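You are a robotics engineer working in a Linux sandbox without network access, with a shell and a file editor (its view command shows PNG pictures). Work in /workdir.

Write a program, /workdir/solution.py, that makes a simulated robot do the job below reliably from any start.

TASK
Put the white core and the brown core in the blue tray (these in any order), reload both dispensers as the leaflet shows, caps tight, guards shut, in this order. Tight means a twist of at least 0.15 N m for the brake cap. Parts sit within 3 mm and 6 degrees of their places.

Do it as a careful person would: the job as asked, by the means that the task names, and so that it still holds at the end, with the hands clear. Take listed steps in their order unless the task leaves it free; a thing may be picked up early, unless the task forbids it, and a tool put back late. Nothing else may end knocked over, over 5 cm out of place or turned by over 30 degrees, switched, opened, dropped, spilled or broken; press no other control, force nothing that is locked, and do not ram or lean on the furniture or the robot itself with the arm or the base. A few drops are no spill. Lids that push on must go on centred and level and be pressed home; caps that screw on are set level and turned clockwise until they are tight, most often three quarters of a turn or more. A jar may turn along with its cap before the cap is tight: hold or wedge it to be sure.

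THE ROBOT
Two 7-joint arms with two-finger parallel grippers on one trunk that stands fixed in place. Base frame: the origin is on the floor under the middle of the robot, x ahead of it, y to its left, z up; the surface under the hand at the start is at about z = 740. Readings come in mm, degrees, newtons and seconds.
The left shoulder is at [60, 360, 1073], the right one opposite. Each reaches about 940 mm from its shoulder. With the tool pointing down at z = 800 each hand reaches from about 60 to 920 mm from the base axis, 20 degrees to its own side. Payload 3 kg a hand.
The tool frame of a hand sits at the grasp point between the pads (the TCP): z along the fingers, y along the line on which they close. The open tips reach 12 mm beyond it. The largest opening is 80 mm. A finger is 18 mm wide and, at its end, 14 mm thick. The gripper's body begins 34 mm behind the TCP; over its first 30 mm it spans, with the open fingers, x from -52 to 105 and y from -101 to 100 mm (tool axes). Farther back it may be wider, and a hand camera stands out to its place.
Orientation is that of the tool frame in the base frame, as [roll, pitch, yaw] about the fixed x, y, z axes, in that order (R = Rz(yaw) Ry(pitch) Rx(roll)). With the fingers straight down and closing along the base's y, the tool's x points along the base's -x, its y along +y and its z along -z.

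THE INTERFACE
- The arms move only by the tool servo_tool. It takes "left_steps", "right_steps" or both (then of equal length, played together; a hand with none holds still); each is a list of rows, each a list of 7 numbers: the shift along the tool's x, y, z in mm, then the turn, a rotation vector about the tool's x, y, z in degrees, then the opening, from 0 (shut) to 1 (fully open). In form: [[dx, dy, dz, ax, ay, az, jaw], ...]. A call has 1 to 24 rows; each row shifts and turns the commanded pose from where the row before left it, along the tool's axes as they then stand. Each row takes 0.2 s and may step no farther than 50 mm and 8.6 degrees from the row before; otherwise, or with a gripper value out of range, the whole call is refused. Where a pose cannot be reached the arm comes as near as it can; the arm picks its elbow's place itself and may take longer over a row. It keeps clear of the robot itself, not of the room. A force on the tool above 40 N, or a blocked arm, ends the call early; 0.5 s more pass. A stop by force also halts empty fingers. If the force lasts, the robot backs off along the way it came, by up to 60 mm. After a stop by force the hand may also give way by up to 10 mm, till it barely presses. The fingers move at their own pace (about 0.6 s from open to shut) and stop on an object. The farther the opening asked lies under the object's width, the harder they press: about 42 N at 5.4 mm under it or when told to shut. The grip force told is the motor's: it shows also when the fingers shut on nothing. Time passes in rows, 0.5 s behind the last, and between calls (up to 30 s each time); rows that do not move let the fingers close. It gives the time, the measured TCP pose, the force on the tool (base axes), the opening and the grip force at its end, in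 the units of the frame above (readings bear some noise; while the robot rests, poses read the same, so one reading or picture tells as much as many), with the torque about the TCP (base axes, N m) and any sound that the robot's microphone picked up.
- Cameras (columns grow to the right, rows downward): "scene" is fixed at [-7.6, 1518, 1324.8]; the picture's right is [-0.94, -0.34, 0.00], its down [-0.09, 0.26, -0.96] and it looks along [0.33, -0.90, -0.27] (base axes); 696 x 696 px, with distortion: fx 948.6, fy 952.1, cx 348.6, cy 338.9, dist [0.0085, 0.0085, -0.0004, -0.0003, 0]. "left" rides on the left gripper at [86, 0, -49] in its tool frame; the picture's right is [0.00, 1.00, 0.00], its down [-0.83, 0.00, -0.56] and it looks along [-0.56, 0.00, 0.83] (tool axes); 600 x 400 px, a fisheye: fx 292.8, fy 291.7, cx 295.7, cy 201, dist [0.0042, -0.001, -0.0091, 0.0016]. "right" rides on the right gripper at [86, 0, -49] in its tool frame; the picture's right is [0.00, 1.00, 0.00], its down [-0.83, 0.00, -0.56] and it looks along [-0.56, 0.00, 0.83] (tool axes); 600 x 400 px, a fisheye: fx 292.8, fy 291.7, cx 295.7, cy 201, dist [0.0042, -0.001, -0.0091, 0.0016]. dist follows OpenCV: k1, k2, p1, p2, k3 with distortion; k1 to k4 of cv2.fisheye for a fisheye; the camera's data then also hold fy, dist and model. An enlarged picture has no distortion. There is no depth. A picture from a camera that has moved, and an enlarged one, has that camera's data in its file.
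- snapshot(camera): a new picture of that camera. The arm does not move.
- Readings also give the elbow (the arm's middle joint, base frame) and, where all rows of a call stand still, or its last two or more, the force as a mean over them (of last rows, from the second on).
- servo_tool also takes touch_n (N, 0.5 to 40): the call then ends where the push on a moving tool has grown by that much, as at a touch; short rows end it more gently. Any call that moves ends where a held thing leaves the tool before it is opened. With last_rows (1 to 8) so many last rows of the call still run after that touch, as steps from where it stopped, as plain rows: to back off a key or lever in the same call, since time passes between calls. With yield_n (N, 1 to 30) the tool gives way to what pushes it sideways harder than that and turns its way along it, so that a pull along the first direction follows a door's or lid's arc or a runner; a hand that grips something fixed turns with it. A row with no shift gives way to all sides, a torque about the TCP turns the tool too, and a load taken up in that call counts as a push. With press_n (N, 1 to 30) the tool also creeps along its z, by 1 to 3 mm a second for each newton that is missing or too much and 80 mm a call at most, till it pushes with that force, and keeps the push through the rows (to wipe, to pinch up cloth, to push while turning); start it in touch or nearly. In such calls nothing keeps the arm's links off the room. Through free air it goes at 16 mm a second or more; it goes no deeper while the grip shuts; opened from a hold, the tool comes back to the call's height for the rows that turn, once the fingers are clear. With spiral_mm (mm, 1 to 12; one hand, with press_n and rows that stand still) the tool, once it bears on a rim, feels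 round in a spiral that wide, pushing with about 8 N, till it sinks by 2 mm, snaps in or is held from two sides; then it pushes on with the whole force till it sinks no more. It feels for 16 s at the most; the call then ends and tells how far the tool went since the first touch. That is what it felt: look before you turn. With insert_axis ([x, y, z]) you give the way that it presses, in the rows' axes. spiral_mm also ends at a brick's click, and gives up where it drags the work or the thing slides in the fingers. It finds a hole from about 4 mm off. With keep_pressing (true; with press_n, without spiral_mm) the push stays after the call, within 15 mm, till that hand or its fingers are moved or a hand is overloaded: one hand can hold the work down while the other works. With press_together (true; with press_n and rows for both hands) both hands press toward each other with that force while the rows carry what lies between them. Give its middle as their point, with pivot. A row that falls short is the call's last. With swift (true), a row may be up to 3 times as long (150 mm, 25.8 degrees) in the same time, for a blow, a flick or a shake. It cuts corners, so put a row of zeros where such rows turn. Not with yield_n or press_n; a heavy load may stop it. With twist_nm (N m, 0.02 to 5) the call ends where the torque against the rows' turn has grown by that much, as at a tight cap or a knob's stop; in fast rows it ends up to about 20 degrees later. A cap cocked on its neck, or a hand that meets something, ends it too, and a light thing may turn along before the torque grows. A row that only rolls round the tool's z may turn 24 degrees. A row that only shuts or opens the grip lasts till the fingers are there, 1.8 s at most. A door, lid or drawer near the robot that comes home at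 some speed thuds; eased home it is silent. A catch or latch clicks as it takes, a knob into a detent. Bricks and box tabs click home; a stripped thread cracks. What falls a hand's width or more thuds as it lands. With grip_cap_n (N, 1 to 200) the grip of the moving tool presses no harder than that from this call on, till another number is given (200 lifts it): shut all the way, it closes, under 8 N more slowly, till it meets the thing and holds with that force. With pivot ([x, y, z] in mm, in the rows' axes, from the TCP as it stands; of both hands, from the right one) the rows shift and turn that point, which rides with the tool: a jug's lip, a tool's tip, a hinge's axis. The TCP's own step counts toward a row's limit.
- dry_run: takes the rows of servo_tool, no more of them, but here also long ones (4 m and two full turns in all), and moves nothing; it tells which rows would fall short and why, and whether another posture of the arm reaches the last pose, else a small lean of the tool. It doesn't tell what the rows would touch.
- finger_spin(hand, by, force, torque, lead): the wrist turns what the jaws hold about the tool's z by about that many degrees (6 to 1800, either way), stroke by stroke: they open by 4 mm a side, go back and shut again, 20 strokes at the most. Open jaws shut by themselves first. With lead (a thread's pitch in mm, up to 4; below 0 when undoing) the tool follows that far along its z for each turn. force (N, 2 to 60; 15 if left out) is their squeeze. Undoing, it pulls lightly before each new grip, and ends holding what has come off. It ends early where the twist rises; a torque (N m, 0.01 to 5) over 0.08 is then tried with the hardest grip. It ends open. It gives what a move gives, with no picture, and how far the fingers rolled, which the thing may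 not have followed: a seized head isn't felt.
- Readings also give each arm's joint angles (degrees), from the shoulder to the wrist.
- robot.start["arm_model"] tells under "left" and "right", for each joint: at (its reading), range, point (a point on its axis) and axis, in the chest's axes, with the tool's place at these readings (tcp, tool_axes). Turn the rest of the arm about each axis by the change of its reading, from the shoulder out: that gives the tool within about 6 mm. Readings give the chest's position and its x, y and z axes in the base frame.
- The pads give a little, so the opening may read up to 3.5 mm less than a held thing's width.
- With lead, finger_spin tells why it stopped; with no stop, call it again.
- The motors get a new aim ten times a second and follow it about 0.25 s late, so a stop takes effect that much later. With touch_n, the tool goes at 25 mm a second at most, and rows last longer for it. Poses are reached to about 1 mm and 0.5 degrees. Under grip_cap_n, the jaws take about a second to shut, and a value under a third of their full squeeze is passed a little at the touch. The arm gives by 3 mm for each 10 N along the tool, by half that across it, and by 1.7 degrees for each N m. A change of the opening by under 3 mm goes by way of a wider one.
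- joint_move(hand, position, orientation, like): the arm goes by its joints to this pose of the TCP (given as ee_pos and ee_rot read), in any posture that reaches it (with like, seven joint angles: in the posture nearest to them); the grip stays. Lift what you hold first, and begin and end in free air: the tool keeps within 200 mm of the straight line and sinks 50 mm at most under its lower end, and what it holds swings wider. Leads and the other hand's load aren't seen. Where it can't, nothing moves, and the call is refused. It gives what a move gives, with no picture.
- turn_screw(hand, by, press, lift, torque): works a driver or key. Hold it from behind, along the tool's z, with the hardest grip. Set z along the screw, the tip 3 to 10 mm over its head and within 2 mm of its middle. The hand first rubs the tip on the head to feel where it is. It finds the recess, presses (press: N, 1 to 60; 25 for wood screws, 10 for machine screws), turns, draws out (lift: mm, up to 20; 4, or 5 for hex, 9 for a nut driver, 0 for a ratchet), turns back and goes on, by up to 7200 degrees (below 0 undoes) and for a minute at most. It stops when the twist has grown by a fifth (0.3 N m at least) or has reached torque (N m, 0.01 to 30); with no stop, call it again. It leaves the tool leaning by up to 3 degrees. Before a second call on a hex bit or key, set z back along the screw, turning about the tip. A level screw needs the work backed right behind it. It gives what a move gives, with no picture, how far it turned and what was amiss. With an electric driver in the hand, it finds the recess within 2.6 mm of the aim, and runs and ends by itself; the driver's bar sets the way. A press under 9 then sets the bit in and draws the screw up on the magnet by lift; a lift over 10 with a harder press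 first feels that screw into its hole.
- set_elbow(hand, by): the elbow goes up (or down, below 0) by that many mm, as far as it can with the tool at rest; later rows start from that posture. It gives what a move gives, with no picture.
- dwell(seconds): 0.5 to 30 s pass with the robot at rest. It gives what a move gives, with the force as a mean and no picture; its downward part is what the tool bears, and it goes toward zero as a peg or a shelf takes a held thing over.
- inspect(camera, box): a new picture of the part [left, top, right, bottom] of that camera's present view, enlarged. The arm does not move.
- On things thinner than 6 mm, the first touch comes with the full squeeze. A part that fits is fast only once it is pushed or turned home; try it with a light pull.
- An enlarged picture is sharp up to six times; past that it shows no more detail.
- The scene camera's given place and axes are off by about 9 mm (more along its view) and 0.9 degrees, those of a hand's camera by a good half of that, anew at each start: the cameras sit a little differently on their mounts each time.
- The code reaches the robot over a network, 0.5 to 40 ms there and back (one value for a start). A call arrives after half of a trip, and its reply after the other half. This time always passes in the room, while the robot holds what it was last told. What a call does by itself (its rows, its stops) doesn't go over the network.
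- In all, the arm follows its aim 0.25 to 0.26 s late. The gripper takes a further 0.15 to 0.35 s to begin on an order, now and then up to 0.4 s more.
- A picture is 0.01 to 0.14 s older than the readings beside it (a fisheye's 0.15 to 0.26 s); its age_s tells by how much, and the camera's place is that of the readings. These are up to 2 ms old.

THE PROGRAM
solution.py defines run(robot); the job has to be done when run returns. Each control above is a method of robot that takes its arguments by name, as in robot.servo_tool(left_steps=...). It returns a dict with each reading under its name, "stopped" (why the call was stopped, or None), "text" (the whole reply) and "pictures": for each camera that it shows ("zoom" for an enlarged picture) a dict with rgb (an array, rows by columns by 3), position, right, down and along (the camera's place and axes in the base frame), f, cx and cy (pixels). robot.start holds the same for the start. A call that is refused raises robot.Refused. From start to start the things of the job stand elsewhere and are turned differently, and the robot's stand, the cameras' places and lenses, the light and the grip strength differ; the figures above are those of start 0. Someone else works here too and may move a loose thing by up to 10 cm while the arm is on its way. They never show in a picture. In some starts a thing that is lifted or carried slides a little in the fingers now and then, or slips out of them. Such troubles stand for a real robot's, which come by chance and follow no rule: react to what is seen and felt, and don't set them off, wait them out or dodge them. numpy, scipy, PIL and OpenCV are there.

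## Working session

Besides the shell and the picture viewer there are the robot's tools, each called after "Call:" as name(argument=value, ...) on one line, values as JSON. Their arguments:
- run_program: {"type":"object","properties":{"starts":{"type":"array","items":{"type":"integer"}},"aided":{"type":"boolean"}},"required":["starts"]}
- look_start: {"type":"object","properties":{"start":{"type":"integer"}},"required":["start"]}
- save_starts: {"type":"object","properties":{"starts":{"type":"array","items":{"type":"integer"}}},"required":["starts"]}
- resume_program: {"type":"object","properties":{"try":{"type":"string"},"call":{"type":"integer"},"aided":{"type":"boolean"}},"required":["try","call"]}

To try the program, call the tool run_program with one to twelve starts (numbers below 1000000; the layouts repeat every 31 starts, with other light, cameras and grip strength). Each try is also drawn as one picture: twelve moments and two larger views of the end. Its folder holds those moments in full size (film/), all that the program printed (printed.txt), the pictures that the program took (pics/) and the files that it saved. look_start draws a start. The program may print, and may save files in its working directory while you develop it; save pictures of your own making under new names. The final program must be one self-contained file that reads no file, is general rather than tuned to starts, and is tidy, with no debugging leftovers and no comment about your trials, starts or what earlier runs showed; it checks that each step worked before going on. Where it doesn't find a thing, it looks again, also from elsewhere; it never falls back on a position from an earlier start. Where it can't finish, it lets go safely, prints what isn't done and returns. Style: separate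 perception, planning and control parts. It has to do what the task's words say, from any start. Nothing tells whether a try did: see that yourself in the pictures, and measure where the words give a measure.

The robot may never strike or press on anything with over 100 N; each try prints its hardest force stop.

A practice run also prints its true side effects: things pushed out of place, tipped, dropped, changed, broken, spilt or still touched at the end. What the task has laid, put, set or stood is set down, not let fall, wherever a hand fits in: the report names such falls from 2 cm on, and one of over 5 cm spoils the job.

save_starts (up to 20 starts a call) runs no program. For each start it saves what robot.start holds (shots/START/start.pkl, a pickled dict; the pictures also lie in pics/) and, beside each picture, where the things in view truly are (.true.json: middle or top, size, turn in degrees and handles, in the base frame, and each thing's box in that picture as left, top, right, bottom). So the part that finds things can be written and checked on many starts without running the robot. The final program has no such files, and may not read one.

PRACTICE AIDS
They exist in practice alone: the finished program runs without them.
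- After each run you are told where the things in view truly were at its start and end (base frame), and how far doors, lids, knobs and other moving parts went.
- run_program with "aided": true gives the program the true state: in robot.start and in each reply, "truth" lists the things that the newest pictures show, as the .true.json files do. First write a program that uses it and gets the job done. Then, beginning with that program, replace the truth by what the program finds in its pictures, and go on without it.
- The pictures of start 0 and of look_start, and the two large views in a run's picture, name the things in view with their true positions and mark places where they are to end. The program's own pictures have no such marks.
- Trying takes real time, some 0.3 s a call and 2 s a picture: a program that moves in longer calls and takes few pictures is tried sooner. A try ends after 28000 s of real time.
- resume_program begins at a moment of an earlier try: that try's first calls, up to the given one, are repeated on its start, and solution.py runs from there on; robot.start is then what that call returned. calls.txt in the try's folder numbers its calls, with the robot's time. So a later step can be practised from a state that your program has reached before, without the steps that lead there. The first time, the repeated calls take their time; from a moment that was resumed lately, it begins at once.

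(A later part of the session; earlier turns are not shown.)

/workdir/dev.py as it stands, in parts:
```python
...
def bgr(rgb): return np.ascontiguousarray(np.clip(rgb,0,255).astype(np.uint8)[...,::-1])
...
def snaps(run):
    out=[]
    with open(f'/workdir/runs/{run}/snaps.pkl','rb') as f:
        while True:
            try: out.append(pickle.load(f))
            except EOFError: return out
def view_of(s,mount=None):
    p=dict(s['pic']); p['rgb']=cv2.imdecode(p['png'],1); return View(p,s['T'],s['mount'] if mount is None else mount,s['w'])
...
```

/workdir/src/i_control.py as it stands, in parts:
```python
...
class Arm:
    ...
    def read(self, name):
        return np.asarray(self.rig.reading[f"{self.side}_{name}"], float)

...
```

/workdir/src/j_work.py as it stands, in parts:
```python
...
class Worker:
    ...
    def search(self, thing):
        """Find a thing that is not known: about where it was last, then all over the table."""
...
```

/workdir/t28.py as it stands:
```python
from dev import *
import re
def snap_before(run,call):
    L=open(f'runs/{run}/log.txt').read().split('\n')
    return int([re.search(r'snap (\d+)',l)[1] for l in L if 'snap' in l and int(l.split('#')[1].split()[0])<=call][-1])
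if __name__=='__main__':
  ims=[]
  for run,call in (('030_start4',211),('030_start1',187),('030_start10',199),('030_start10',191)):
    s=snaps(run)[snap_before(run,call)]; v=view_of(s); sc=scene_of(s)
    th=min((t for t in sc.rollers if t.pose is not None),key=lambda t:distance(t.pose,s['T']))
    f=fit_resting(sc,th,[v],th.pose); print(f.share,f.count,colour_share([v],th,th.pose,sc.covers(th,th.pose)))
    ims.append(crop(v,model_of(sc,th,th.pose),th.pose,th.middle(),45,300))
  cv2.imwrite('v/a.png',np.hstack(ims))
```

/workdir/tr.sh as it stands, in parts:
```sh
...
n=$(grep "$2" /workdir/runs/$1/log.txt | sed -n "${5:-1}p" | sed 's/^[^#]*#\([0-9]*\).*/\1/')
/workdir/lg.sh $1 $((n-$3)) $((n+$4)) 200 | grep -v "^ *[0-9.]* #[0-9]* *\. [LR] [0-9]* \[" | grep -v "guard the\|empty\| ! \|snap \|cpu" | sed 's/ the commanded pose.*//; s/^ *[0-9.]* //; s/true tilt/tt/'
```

Call:
run_program(starts=[6,8,11,12,13,15,16,18], aided=true)

```text
start 6: the program ran to its end; ended at 410 s after 203 calls; force stops 0; side effects: spent core was dropped, not set down; white core was let fall 6 cm into its place; picture: runs/037_start6/film.png
truly, at the start (base frame, mm): white core middle [536.0, 433.0, 770.0], turned 95.0 degrees; scrap tray top [811.0, -334.0, 744.0], turned -105.0 degrees; brown core middle [556.0, -314.0, 770.0], turned 119.0 degrees; orange hand dispenser middle [579.0, 422.0, 770.0], turned -105.0 degrees; pressure roller middle [638.0, -50.0, 770.0], turned 149.0 degrees; yellow refill roll middle [520.0, -57.0, 757.0], turned 85.0 degrees; teal hand dispenser middle [578.0, -353.0, 770.0], turned -151.0 degrees; pressure roller middle [705.0, 85.0, 770.0], turned 168.0 degrees; red refill roll middle [504.0, 105.0, 757.0], turned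 130.0 degrees; brake cap middle [818.0, 427.0, 751.0], turned 106.0 degrees; brake cap middle [491.0, 288.0, 751.0], turned -178.0 degrees; orange hand dispenser guard middle [608.0, 329.0, 770.0], turned to 70.0 degrees (shut 14.0, open 70.0); blue tray middle [811.0, -334.0, 755.0], turned -105.0 degrees; teal hand dispenser guard middle [532.0, -438.0, 770.0], turned to 70.0 degrees (shut 14.0, open 70.0); leaflet middle [891.0, 23.0, 873.0], turned -91.0 degrees
truly, at the end (base frame, mm): white core middle [494.0, 187.0, 777.0], turned 110.0 degrees; scrap tray top [811.0, -334.0, 744.0], turned -105.0 degrees; brown core middle [556.0, -314.0, 770.0], turned 119.0 degrees; orange hand dispenser middle [579.0, 422.0, 770.0], turned -105.0 degrees; pressure roller middle [638.0, -50.0, 770.0], turned 149.0 degrees; yellow refill roll middle [520.0, -57.0, 757.0], turned 85.0 degrees; teal hand dispenser middle [578.0, -353.0, 770.0], turned -151.0 degrees; pressure roller middle [705.0, 85.0, 770.0], turned 168.0 degrees; red refill roll middle [503.0, 104.0, 757.0], turned 130.0 degrees; brake cap middle [818.0, 427.0, 751.0], turned 106.0 degrees; brake cap middle [491.0, 288.0, 751.0], turned -178.0 degrees; teal hand dispenser guard middle [532.0, -438.0, 770.0], turned to 70.0 degrees (shut 14.0, open 70.0); orange hand dispenser guard middle [608.0, 330.0, 770.0], turned to 70.1 degrees (shut 14.0, open 70.0); end stop middle [635.0, -660.0, 773.0], turned -90.0 degrees; steel roller middle [510.0, -800.0, 763.0], turned 0.0 degrees
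truly, parts that move: orange hand dispenser guard turns from 14 (shut) to 70 (open) degrees: 70 at the start, 70 to 70.1 on the way, 70.1 at the end; teal hand dispenser guard turns from 14 (shut) to 70 (open) degrees: 70 at the start, 70 to 70 on the way, 70 at the end; door lever turns from 0 (shut) to 40 (open) degrees: -0 at the start, -0 to -0 on the way, -0 at the end
Trouble: emulated drop of the white core
Trouble: the fingers met something on the way down
Trouble: the fingers met something on the way down
Trouble: the fingers met something on the way down
Trouble: the fingers met something on the way down
Stopped: the white core is nowhere to be seen. Not done: the white core into the tray; the brown core into the tray; the teal dispenser into its nest; the orange dispenser into its nest; a roller onto the teal dispenser; a roller onto the orange dispenser; the red roll onto the teal dispenser; the yellow roll onto the orange dispenser; a cap onto the teal dispenser; the cap of the teal dispenser tight; a cap onto the orange dispenser; the cap of the orange dispenser tight; the guard of the teal dispenser shut; the guard of the orange dispenser shut
time 410 calls 203 pictures 52

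start 8: the program ran to its end; ended at 580 s after 284 calls; force stops 0; side effects: spent core was dropped, not set down; brown core was let fall 7 cm into its place; picture: runs/037_start8/film.png
truly, at the start (base frame, mm): white core middle [551.0, 376.0, 770.0], turned -158.0 degrees; scrap tray top [816.0, -362.0, 744.0], turned -102.0 degrees; brown core middle [573.0, -303.0, 770.0], turned -167.0 degrees; orange hand dispenser middle [550.0, 421.0, 770.0], turned 2.0 degrees; pressure roller middle [762.0, -132.0, 770.0], turned -137.0 degrees; yellow refill roll middle [532.0, -57.0, 757.0], turned 95.0 degrees; teal hand dispenser middle [617.0, -294.0, 770.0], turned -77.0 degrees; pressure roller middle [523.0, -173.0, 772.0], turned -72.0 degrees; red refill roll middle [516.0, 192.0, 757.0], turned -151.0 degrees; brake cap middle [890.0, 306.0, 751.0], turned -3.0 degrees; brake cap middle [737.0, 333.0, 751.0], turned 103.0 degrees; teal hand dispenser guard middle [685.0, -363.0, 770.0], turned to 70.0 degrees (shut 14.0, open 70.0); orange hand dispenser guard middle [630.0, 474.0, 770.0], turned to 70.0 degrees (shut 14.0, open 70.0); blue tray middle [816.0, -362.0, 755.0], turned -102.0 degrees
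truly, at the end (base frame, mm): white core middle [806.0, -409.0, 762.0], turned 75.0 degrees; scrap tray top [816.0, -362.0, 744.0], turned -102.0 degrees; brown core middle [787.0, -255.0, 777.0], turned -81.0 degrees; orange hand dispenser middle [549.0, 422.0, 770.0], turned 1.0 degrees; pressure roller middle [762.0, -132.0, 770.0], turned -137.0 degrees; yellow refill roll middle [532.0, -57.0, 757.0], turned 95.0 degrees; teal hand dispenser middle [616.0, -293.0, 770.0], turned -78.0 degrees; pressure roller middle [523.0, -173.0, 772.0], turned -72.0 degrees; red refill roll middle [516.0, 192.0, 757.0], turned -151.0 degrees; brake cap middle [890.0, 306.0, 751.0], turned -3.0 degrees; brake cap middle [737.0, 333.0, 751.0], turned 103.0 degrees; orange hand dispenser guard middle [630.0, 475.0, 770.0], turned to 69.9 degrees (shut 14.0, open 70.0); teal hand dispenser guard middle [683.0, -363.0, 770.0], turned to 70.5 degrees (shut 14.0, open 70.0); end stop middle [685.0, -660.0, 773.0], turned -90.0 degrees
truly, parts that move: teal hand dispenser guard turns from 14 (shut) to 70 (open) degrees: 70 at the start, 70 to 70.5 on the way, 70.5 at the end; orange hand dispenser guard turns from 14 (shut) to 70 (open) degrees: 70 at the start, 69.9 to 70 on the way, 69.9 at the end; light switch rocker turns from -7 (shut) to 7 (open) degrees: 7 at the start, 7 to 7 on the way, 7 at the end; door lever turns from 0 (shut) to 40 (open) degrees: -0 at the start, -0 to -0 on the way, -0 at the end
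Trouble: emulated drop of the brown core
Trouble: emulated drop of the brown core
Trouble: the fingers met something on the way down
Trouble: the fingers met something on the way down
Trouble: the fingers met something on the way down
Trouble: the fingers met something on the way down
Trouble: the fingers met something on the way down
Trouble: the fingers met something on the way down
Trouble: the fingers met something on the way down
Trouble: the fingers met something on the way down
Trouble: the fingers met something on the way down
Trouble: the fingers met something on the way down
Trouble: the fingers met something on the way down
Stopped: too many tries came to nothing. Not done: the brown core into the tray; the teal dispenser into its nest; the orange dispenser into its nest; a roller onto the teal dispenser; a roller onto the orange dispenser; the red roll onto the teal dispenser; the yellow roll onto the orange dispenser; a cap onto the teal dispenser; the cap of the teal dispenser tight; a cap onto the orange dispenser; the cap of the orange dispenser tight; the guard of the teal dispenser shut; the guard of the orange dispenser shut
time 580 calls 284 pictures 70

start 11: the program ran to its end; ended at 997 s after 502 calls; force stops 0; side effects: none; picture: runs/037_start11/film.png
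truly, at the start (base frame, mm): white core middle [599.0, 381.0, 770.0], turned 21.0 degrees; scrap tray top [783.0, -399.0, 744.0], turned -93.0 degrees; brown core middle [543.0, -368.0, 770.0], turned 167.0 degrees; orange hand dispenser middle [600.0, 336.0, 770.0], turned -179.0 degrees; pressure roller middle [755.0, -9.0, 770.0], turned -86.0 degrees; yellow refill roll middle [460.0, -89.0, 757.0], turned 160.0 degrees; teal hand dispenser middle [587.0, -378.0, 770.0], turned -103.0 degrees; pressure roller middle [721.0, -43.0, 770.0], turned 95.0 degrees; red refill roll middle [502.0, 85.0, 757.0], turned -153.0 degrees; brake cap middle [806.0, 277.0, 751.0], turned 139.0 degrees; brake cap middle [483.0, 375.0, 751.0], turned -87.0 degrees; teal hand dispenser guard middle [618.0, -470.0, 770.0], turned to 70.0 degrees (shut 14.0, open 70.0); orange hand dispenser guard middle [519.0, 283.0, 770.0], turned to 70.0 degrees (shut 14.0, open 70.0); blue tray middle [783.0, -399.0, 755.0], turned -93.0 degrees; leaflet middle [897.0, -18.0, 873.0], turned -90.0 degrees
truly, at the end (base frame, mm): white core middle [786.0, -351.0, 762.0], turned 103.0 degrees; scrap tray top [783.0, -399.0, 744.0], turned -93.0 degrees; brown core middle [780.0, -447.0, 762.0], turned 134.0 degrees; orange hand dispenser middle [690.0, 105.0, 782.0], turned -91.0 degrees; pressure roller middle [732.0, 108.0, 781.0], turned -28.0 degrees; yellow refill roll middle [645.0, 106.0, 781.0], turned 48.0 degrees; teal hand dispenser middle [691.0, -85.0, 782.0], turned -91.0 degrees; pressure roller middle [733.0, -82.0, 781.0], turned -173.0 degrees; red refill roll middle [646.0, -84.0, 781.0], turned 1.0 degrees; brake cap middle [646.0, -85.0, 810.0], turned 127.0 degrees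; brake cap middle [645.0, 105.0, 810.0], turned -99.0 degrees; end stop middle [635.0, -710.0, 773.0], turned -90.0 degrees
truly, parts that move: teal hand dispenser guard turns from 14 (shut) to 70 (open) degrees: 70 at the start, 4.7 to 70.4 on the way, 4.7 at the end; orange hand dispenser guard turns from 14 (shut) to 70 (open) degrees: 70 at the start, 6 to 82.7 on the way, 6 at the end
Trouble: emulated drop of the white core
Trouble: things are not where they were
All done.
time 997 calls 502 pictures 72

start 12: the program ran to its end; ended at 1060 s after 578 calls; force stops 0; side effects: none; picture: runs/037_start12/film.png
truly, at the start (base frame, mm): white core middle [538.0, 416.0, 770.0], turned 120.0 degrees; scrap tray top [812.0, -283.0, 744.0], turned -78.0 degrees; brown core middle [578.0, -253.0, 770.0], turned 154.0 degrees; orange hand dispenser middle [583.0, 423.0, 770.0], turned -80.0 degrees; pressure roller middle [734.0, 53.0, 770.0], turned -33.0 degrees; yellow refill roll middle [568.0, 31.0, 757.0], turned -94.0 degrees; teal hand dispenser middle [618.0, -273.0, 770.0], turned -116.0 degrees; pressure roller middle [787.0, -48.0, 770.0], turned -102.0 degrees; red refill roll middle [541.0, 239.0, 757.0], turned 60.0 degrees; brake cap middle [893.0, 493.0, 751.0], turned 166.0 degrees; brake cap middle [779.0, 408.0, 751.0], turned 92.0 degrees; orange hand dispenser guard middle [647.0, 352.0, 770.0], turned to 70.0 degrees (shut 14.0, open 70.0); teal hand dispenser guard middle [628.0, -369.0, 770.0], turned to 70.0 degrees (shut 14.0, open 70.0); blue tray middle [812.0, -283.0, 755.0], turned -78.0 degrees; leaflet middle [944.0, 70.0, 873.0], turned -90.0 degrees
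truly, at the end (base frame, mm): white core middle [802.0, -236.0, 762.0], turned 107.0 degrees; scrap tray top [812.0, -283.0, 744.0], turned -78.0 degrees; brown core middle [821.0, -329.0, 762.0], turned -133.0 degrees; orange hand dispenser middle [740.0, 205.0, 782.0], turned -91.0 degrees; pressure roller middle [782.0, 208.0, 781.0], turned -92.0 degrees; yellow refill roll middle [695.0, 205.0, 781.0], turned 67.0 degrees; teal hand dispenser middle [741.0, 14.0, 782.0], turned -91.0 degrees; pressure roller middle [783.0, 18.0, 781.0], turned -119.0 degrees; red refill roll middle [696.0, 15.0, 781.0], turned 53.0 degrees; brake cap middle [695.0, 205.0, 810.0], turned 162.0 degrees; brake cap middle [696.0, 15.0, 810.0], turned 82.0 degrees; end stop middle [685.0, -610.0, 773.0], turned -90.0 degrees; steel roller middle [560.0, -750.0, 763.0], turned 0.0 degrees; steel roller middle [610.0, -750.0, 763.0], turned 0.0 degrees
truly, parts that move: orange hand dispenser guard turns from 14 (shut) to 70 (open) degrees: 70 at the start, 5.7 to 70.5 on the way, 5.7 at the end; teal hand dispenser guard turns from 14 (shut) to 70 (open) degrees: 70 at the start, 5.1 to 70.1 on the way, 5.1 at the end
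Trouble: emulated drop of the white core
Trouble: emulated drop of the white core
Trouble: no hand can get at it
Trouble: emulated drop of the grey cap
All done.
time 1060 calls 578 pictures 82

start 13: the program ran to its end; ended at 1151 s after 596 calls; force stops 0; side effects: none; picture: runs/037_start13/film.png
truly, at the start (base frame, mm): white core middle [443.0, 300.0, 770.0], turned 168.0 degrees; scrap tray top [699.0, -398.0, 744.0], turned -121.0 degrees; brown core middle [380.0, -361.0, 770.0], turned -168.0 degrees; orange hand dispenser middle [466.0, 338.0, 770.0], turned -32.0 degrees; pressure roller middle [312.0, 63.0, 758.0], turned 10.0 degrees; yellow refill roll middle [390.0, -96.0, 757.0], turned -94.0 degrees; teal hand dispenser middle [424.0, -352.0, 770.0], turned -78.0 degrees; pressure roller middle [474.0, -210.0, 758.0], turned -30.0 degrees; red refill roll middle [426.0, 95.0, 757.0], turned -105.0 degrees; brake cap middle [672.0, 399.0, 751.0], turned 62.0 degrees; brake cap middle [660.0, 259.0, 751.0], turned -21.0 degrees; leaflet middle [794.0, -30.0, 873.0], turned -90.0 degrees; blue tray middle [699.0, -398.0, 755.0], turned -121.0 degrees; teal hand dispenser guard middle [491.0, -422.0, 770.0], turned to 70.0 degrees (shut 14.0, open 70.0); orange hand dispenser guard middle [563.0, 339.0, 770.0], turned to 70.0 degrees (shut 14.0, open 70.0)
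truly, at the end (base frame, mm): white core middle [725.0, -359.0, 762.0], turned 55.0 degrees; scrap tray top [699.0, -398.0, 744.0], turned -121.0 degrees; brown core middle [676.0, -439.0, 762.0], turned -164.0 degrees; orange hand dispenser middle [589.0, 105.0, 782.0], turned -91.0 degrees; pressure roller middle [631.0, 108.0, 781.0], turned -46.0 degrees; yellow refill roll middle [545.0, 105.0, 781.0], turned -68.0 degrees; teal hand dispenser middle [589.0, -85.0, 782.0], turned -91.0 degrees; pressure roller middle [631.0, -82.0, 781.0], turned 73.0 degrees; red refill roll middle [544.0, -85.0, 781.0], turned -140.0 degrees; brake cap middle [544.0, 105.0, 810.0], turned 55.0 degrees; brake cap middle [544.0, -84.0, 810.0], turned -85.0 degrees; end stop middle [535.0, -710.0, 773.0], turned -90.0 degrees; blue tray middle [699.0, -398.0, 755.0], turned -121.0 degrees
truly, parts that move: teal hand dispenser guard turns from 14 (shut) to 70 (open) degrees: 70 at the start, 5.7 to 70.5 on the way, 5.7 at the end; orange hand dispenser guard turns from 14 (shut) to 70 (open) degrees: 70 at the start, 5.4 to 72.2 on the way, 5.4 at the end; door lever turns from 0 (shut) to 40 (open) degrees: -0 at the start, -0 to -0 on the way, -0 at the end
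Trouble: emulated drop of the black roller
Trouble: emulated drop of the red roll
Trouble: emulated drop of the red roll
Trouble: the fingers met something on the way down
Trouble: emulated drop of the yellow roll
All done.
time 1151 calls 596 pictures 92

start 15: the program ran to its end; ended at 1127 s after 587 calls; force stops 0; side effects: none; picture: runs/037_start15/film.png
truly, at the start (base frame, mm): white core middle [624.0, 324.0, 770.0], turned -152.0 degrees; scrap tray top [823.0, -398.0, 744.0], turned -80.0 degrees; brown core middle [576.0, -358.0, 770.0], turned -170.0 degrees; orange hand dispenser middle [618.0, 368.0, 770.0], turned 8.0 degrees; pressure roller middle [749.0, 47.0, 770.0], turned 116.0 degrees; yellow refill roll middle [533.0, -96.0, 757.0], turned 43.0 degrees; teal hand dispenser middle [620.0, -350.0, 770.0], turned -80.0 degrees; pressure roller middle [762.0, -124.0, 770.0], turned -130.0 degrees; red refill roll middle [545.0, 114.0, 757.0], turned 81.0 degrees; brake cap middle [861.0, 417.0, 751.0], turned -38.0 degrees; brake cap middle [825.0, 262.0, 751.0], turned -170.0 degrees; orange hand dispenser guard middle [692.0, 430.0, 770.0], turned to 70.0 degrees (shut 14.0, open 70.0); teal hand dispenser guard middle [685.0, -422.0, 770.0], turned to 70.0 degrees (shut 14.0, open 70.0)
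truly, at the end (base frame, mm): white core middle [815.0, -352.0, 762.0], turned 123.0 degrees; scrap tray top [823.0, -398.0, 744.0], turned -80.0 degrees; brown core middle [831.0, -445.0, 762.0], turned -137.0 degrees; orange hand dispenser middle [740.0, 105.0, 782.0], turned -91.0 degrees; pressure roller middle [781.0, -82.0, 781.0], turned -122.0 degrees; yellow refill roll middle [695.0, 106.0, 781.0], turned -138.0 degrees; teal hand dispenser middle [739.0, -85.0, 782.0], turned -91.0 degrees; pressure roller middle [781.0, 108.0, 781.0], turned 172.0 degrees; red refill roll middle [693.0, -83.0, 781.0], turned -95.0 degrees; brake cap middle [695.0, 105.0, 810.0], turned -49.0 degrees; brake cap middle [694.0, -84.0, 810.0], turned 179.0 degrees
truly, parts that move: orange hand dispenser guard turns from 14 (shut) to 70 (open) degrees: 70 at the start, 5.4 to 72.5 on the way, 5.4 at the end; teal hand dispenser guard turns from 14 (shut) to 70 (open) degrees: 70 at the start, 5.6 to 70.3 on the way, 5.6 at the end; light switch rocker turns from -7 (shut) to 7 (open) degrees: 7 at the start, 7 to 7 on the way, 7 at the end; door lever turns from 0 (shut) to 40 (open) degrees: -0 at the start, -0 to -0 on the way, -0 at the end
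Trouble: emulated drop of the white core
Trouble: emulated drop of the teal dispenser
Trouble: emulated drop of the teal dispenser
Trouble: emulated drop of the black roller
Trouble: the fingers did not shut on it
All done.
time 1126 calls 587 pictures 86

start 16: the program ran to its end; ended at 898 s after 463 calls; force stops 0; side effects: none; picture: runs/037_start16/film.png
truly, at the start (base frame, mm): white core middle [459.0, 355.0, 770.0], turned -144.0 degrees; scrap tray top [824.0, -354.0, 744.0], turned -95.0 degrees; brown core middle [548.0, -291.0, 770.0], turned 132.0 degrees; orange hand dispenser middle [446.0, 398.0, 770.0], turned 16.0 degrees; pressure roller middle [634.0, 17.0, 770.0], turned -173.0 degrees; yellow refill roll middle [468.0, 16.0, 757.0], turned -134.0 degrees; teal hand dispenser middle [578.0, -325.0, 770.0], turned -138.0 degrees; pressure roller middle [693.0, -85.0, 770.0], turned 25.0 degrees; red refill roll middle [496.0, 185.0, 757.0], turned -8.0 degrees; brake cap middle [749.0, 456.0, 751.0], turned 16.0 degrees; brake cap middle [804.0, 304.0, 751.0], turned 83.0 degrees; orange hand dispenser guard middle [511.0, 470.0, 770.0], turned to 70.0 degrees (shut 14.0, open 70.0); teal hand dispenser guard middle [551.0, -418.0, 770.0], turned to 70.0 degrees (shut 14.0, open 70.0); leaflet middle [894.0, 20.0, 873.0], turned -90.0 degrees; blue tray middle [824.0, -354.0, 755.0], turned -95.0 degrees
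truly, at the end (base frame, mm): white core middle [819.0, -402.0, 762.0], turned 73.0 degrees; scrap tray top [824.0, -354.0, 744.0], turned -95.0 degrees; brown core middle [827.0, -306.0, 762.0], turned -31.0 degrees; orange hand dispenser middle [687.0, 155.0, 782.0], turned -90.0 degrees; pressure roller middle [733.0, -32.0, 781.0], turned -83.0 degrees; yellow refill roll middle [467.0, 16.0, 757.0], turned -134.0 degrees; teal hand dispenser middle [691.0, -36.0, 782.0], turned -91.0 degrees; pressure roller middle [729.0, 159.0, 781.0], turned -38.0 degrees; red refill roll middle [586.0, 4.0, 791.0], turned -161.0 degrees; brake cap middle [749.0, 456.0, 751.0], turned 16.0 degrees; brake cap middle [804.0, 304.0, 751.0], turned 83.0 degrees; end stop middle [635.0, -660.0, 773.0], turned -90.0 degrees; steel roller middle [510.0, -800.0, 763.0], turned 0.0 degrees
truly, parts that move: orange hand dispenser guard turns from 14 (shut) to 70 (open) degrees: 70 at the start, 70 to 73.5 on the way, 73.3 at the end; teal hand dispenser guard turns from 14 (shut) to 70 (open) degrees: 70 at the start, 69.8 to 70.1 on the way, 69.8 at the end
Trouble: emulated drop of the teal dispenser
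Trouble: emulated drop of the red roll
Trouble: things are not where they were
Trouble: things are not where they were
Trouble: things are not where they were
Trouble: the fingers met something on the way down
Trouble: things are not where they were
Trouble: no hand can get at it
Trouble: no hand can get at it
Trouble: things are not where they were
Trouble: things are not where they were
Trouble: no hand can get at it
Trouble: no hand can get at it
Trouble: things are not where they were
Stopped: too many tries came to nothing. Not done: the red roll onto the teal dispenser; the yellow roll onto the orange dispenser; a cap onto the teal dispenser; the cap of the teal dispenser tight; a cap onto the orange dispenser; the cap of the orange dispenser tight; the guard of the teal dispenser shut; the guard of the orange dispenser shut
time 898 calls 463 pictures 98

start 18: the program ran to its end; ended at 622 s after 326 calls; force stops 0; side effects: none; picture: runs/037_start18/film.png
truly, at the start (base frame, mm): white core middle [412.0, 294.0, 770.0], turned -176.0 degrees; scrap tray top [648.0, -390.0, 744.0], turned -123.0 degrees; brown core middle [402.0, -312.0, 770.0], turned 120.0 degrees; orange hand dispenser middle [424.0, 338.0, 770.0], turned -16.0 degrees; pressure roller middle [514.0, -101.0, 770.0], turned -35.0 degrees; yellow refill roll middle [398.0, -50.0, 757.0], turned 81.0 degrees; teal hand dispenser middle [424.0, -351.0, 770.0], turned -150.0 degrees; pressure roller middle [588.0, 11.0, 770.0], turned 40.0 degrees; red refill roll middle [390.0, 130.0, 757.0], turned -79.0 degrees; brake cap middle [693.0, 386.0, 751.0], turned -60.0 degrees; brake cap middle [695.0, 246.0, 751.0], turned 101.0 degrees; orange hand dispenser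 guard middle [517.0, 365.0, 770.0], turned to 70.0 degrees (shut 14.0, open 70.0); blue tray middle [648.0, -390.0, 755.0], turned -123.0 degrees; leaflet middle [794.0, -30.0, 873.0], turned -90.0 degrees; light switch rocker middle [883.0, 350.0, 1193.0], turned to 7.0 degrees (shut -7.0, open 7.0); teal hand dispenser guard middle [379.0, -437.0, 770.0], turned to 70.0 degrees (shut 14.0, open 70.0)
truly, at the end (base frame, mm): white core middle [623.0, -431.0, 762.0], turned -139.0 degrees; scrap tray top [648.0, -390.0, 744.0], turned -123.0 degrees; brown core middle [674.0, -350.0, 762.0], turned -68.0 degrees; orange hand dispenser middle [588.0, 106.0, 782.0], turned -91.0 degrees; pressure roller middle [407.0, -122.0, 748.0], turned 81.0 degrees; yellow refill roll middle [398.0, -50.0, 757.0], turned 81.0 degrees; teal hand dispenser middle [588.0, -84.0, 782.0], turned -90.0 degrees; pressure roller middle [631.0, -80.0, 781.0], turned -21.0 degrees; red refill roll middle [390.0, 130.0, 757.0], turned -79.0 degrees; brake cap middle [693.0, 386.0, 751.0], turned -60.0 degrees; brake cap middle [695.0, 246.0, 751.0], turned 101.0 degrees; end stop middle [535.0, -710.0, 773.0], turned -90.0 degrees; blue tray middle [648.0, -390.0, 755.0], turned -123.0 degrees
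truly, parts that move: orange hand dispenser guard turns from 14 (shut) to 70 (open) degrees: 70 at the start, 69.9 to 70.5 on the way, 70.4 at the end; light switch rocker turns from -7 (shut) to 7 (open) degrees: 7 at the start, 7 to 7 on the way, 7 at the end; teal hand dispenser guard turns from 14 (shut) to 70 (open) degrees: 70 at the start, 69.9 to 70 on the way, 70 at the end
Trouble: emulated drop of the black roller
Trouble: no hand can get at it
Trouble: no hand can get at it
Trouble: no hand can get at it
Trouble: no hand can get at it
Trouble: no hand can get at it
Trouble: no hand can get at it
Trouble: no hand can get at it
Trouble: no hand can get at it
Trouble: no hand can get at it
Trouble: no hand can get at it
Trouble: no hand can get at it
Trouble: no hand can get at it
Trouble: no hand can get at it
Stopped: too many tries came to nothing. Not done: a roller onto the orange dispenser; the red roll onto the teal dispenser; the yellow roll onto the orange dispenser; a cap onto the teal dispenser; the cap of the teal dispenser tight; a cap onto the orange dispenser; the cap of the orange dispenser tight; the guard of the teal dispenser shut; the guard of the orange dispenser shut
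time 622 calls 326 pictures 76
```

```bash
cd /workdir && export OMP_NUM_THREADS=1 && for r in 6 8 16 18; do echo "== $r"; n=$(grep -n "DROP" runs/037_start$r/log.txt | tail -1 | cut -d: -f1); tail -n +$n runs/037_start$r/log.txt | grep "DROP\|see \|snap" | head -12 | sed 's/  */ /g; s/^ *[0-9.]* //' | cut -c1-150 | awk '/snap/{printf "%s ", $3; next} {print}'; done; cat > t40.py <<'E'
from t28 import *
def after_drop(run,k=-1):
    L=open(f'runs/{run}/log.txt').read().split('\n'); i=[i for i,l in enumerate(L) if 'DROP' in l][k]
    return [int(re.search(r'snap (\d+)',l)[1]) for l in L[i:] if 'snap' in l]
if __name__=='__main__':
    rows=[]
    for run in sys.argv[1:]:
        S=snaps(run); rows.append(np.hstack([cv2.resize(bgr(view_of(S[i]).rgb),None,fx=.7,fy=.7,interpolation=cv2.INTER_AREA) for i in after_drop(run)[:4]]))
    cv2.imwrite('v/a.png',np.vstack(rows))
E
python t40.py 037_start{6,8,16,18}
```

```text
== 6
#64 DROP the white core [489.8 235. 850.5]
19 20 21 #77 see the white core: [493.8 175.9 763.2] yaw 3.5 tilt 32.1 | err [0.5 0.4 0.4] true tilt 32 
22 #81 see the white core: [493.7 175.9 763.2] yaw 3.5 tilt 32.1 | err [0.4 0.4 0.4] true tilt 32 moved [-0.2 -0. 0. ]
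23 24 25 #94 see the white core: [494.2 176.8 763.4] yaw 3.2 tilt 31.7 | err [-0.1 0.2 0.7] true tilt 32 
26 == 8
#105 DROP the brown core [ 737.7 -282. 864.9]
26 27 28 #117 see the brown core: [ 792.9 -264.1 762.1] yaw 8.8 tilt 31.5 | err [-0.5 0.6 0.4] true tilt 32 
29 #121 see the brown core: [ 792.7 -264.1 762.1] yaw 8.8 tilt 31.5 | err [-0.7 0.6 0.4] true tilt 32 moved [-0.2 0. 0. ]
30 31 32 #134 see the brown core: [ 792.9 -264.1 761.8] yaw 7.1 tilt 31.4 | err [ 0.5 -0.4 0.1] true tilt 31 
33 == 16
#269 DROP the red roll [632.1 -27.2 898.4]
48 49 50 #281 see the red roll: [593.7 -2.7 772.3] yaw 2.4 tilt 23.0 | err [ 3.3 -2.4 -3.6] true tilt 35 
51 #285 see the red roll: NONE 
52 53 54 #296 see the red roll: [593.8 -2.4 773.1] yaw 4.2 tilt 23.0 | err [ 3.3 -2.3 -2.8] true tilt 35 
55 == 18
#108 DROP the black roller [ 492.1 -107.7 848.5]
25 26 27 #120 see the black roller: [ 389.4 -118.9 748.6] yaw -9.7 tilt 90.0 | err [0.1 0.1 0.6] true tilt 90 
28 #123 see the teal dispenser: [ 402. -311.6 740.1] yaw -59.8 tilt 0.0 guard 69 | err [ 0.2 0.1 -4.9] true tilt 0 yaw err 0.2 moved [0.3 1. 0. ]
29 30 #142 see the teal dispenser: [543.9 -84.2 752.3] yaw -0.1 tilt 0.0 guard 69 | err [ 0.1 -0.3 -4.7] true tilt 0 yaw err -0.1 moved [0.8 0.6 0. ]
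31 #147 see the black roller: [587.9 11.3 752.3] yaw 0.0 tilt 0.0 | err [-0.1 0.3 0.3] true tilt 0 moved [-0.4 0.1 0. ]
```

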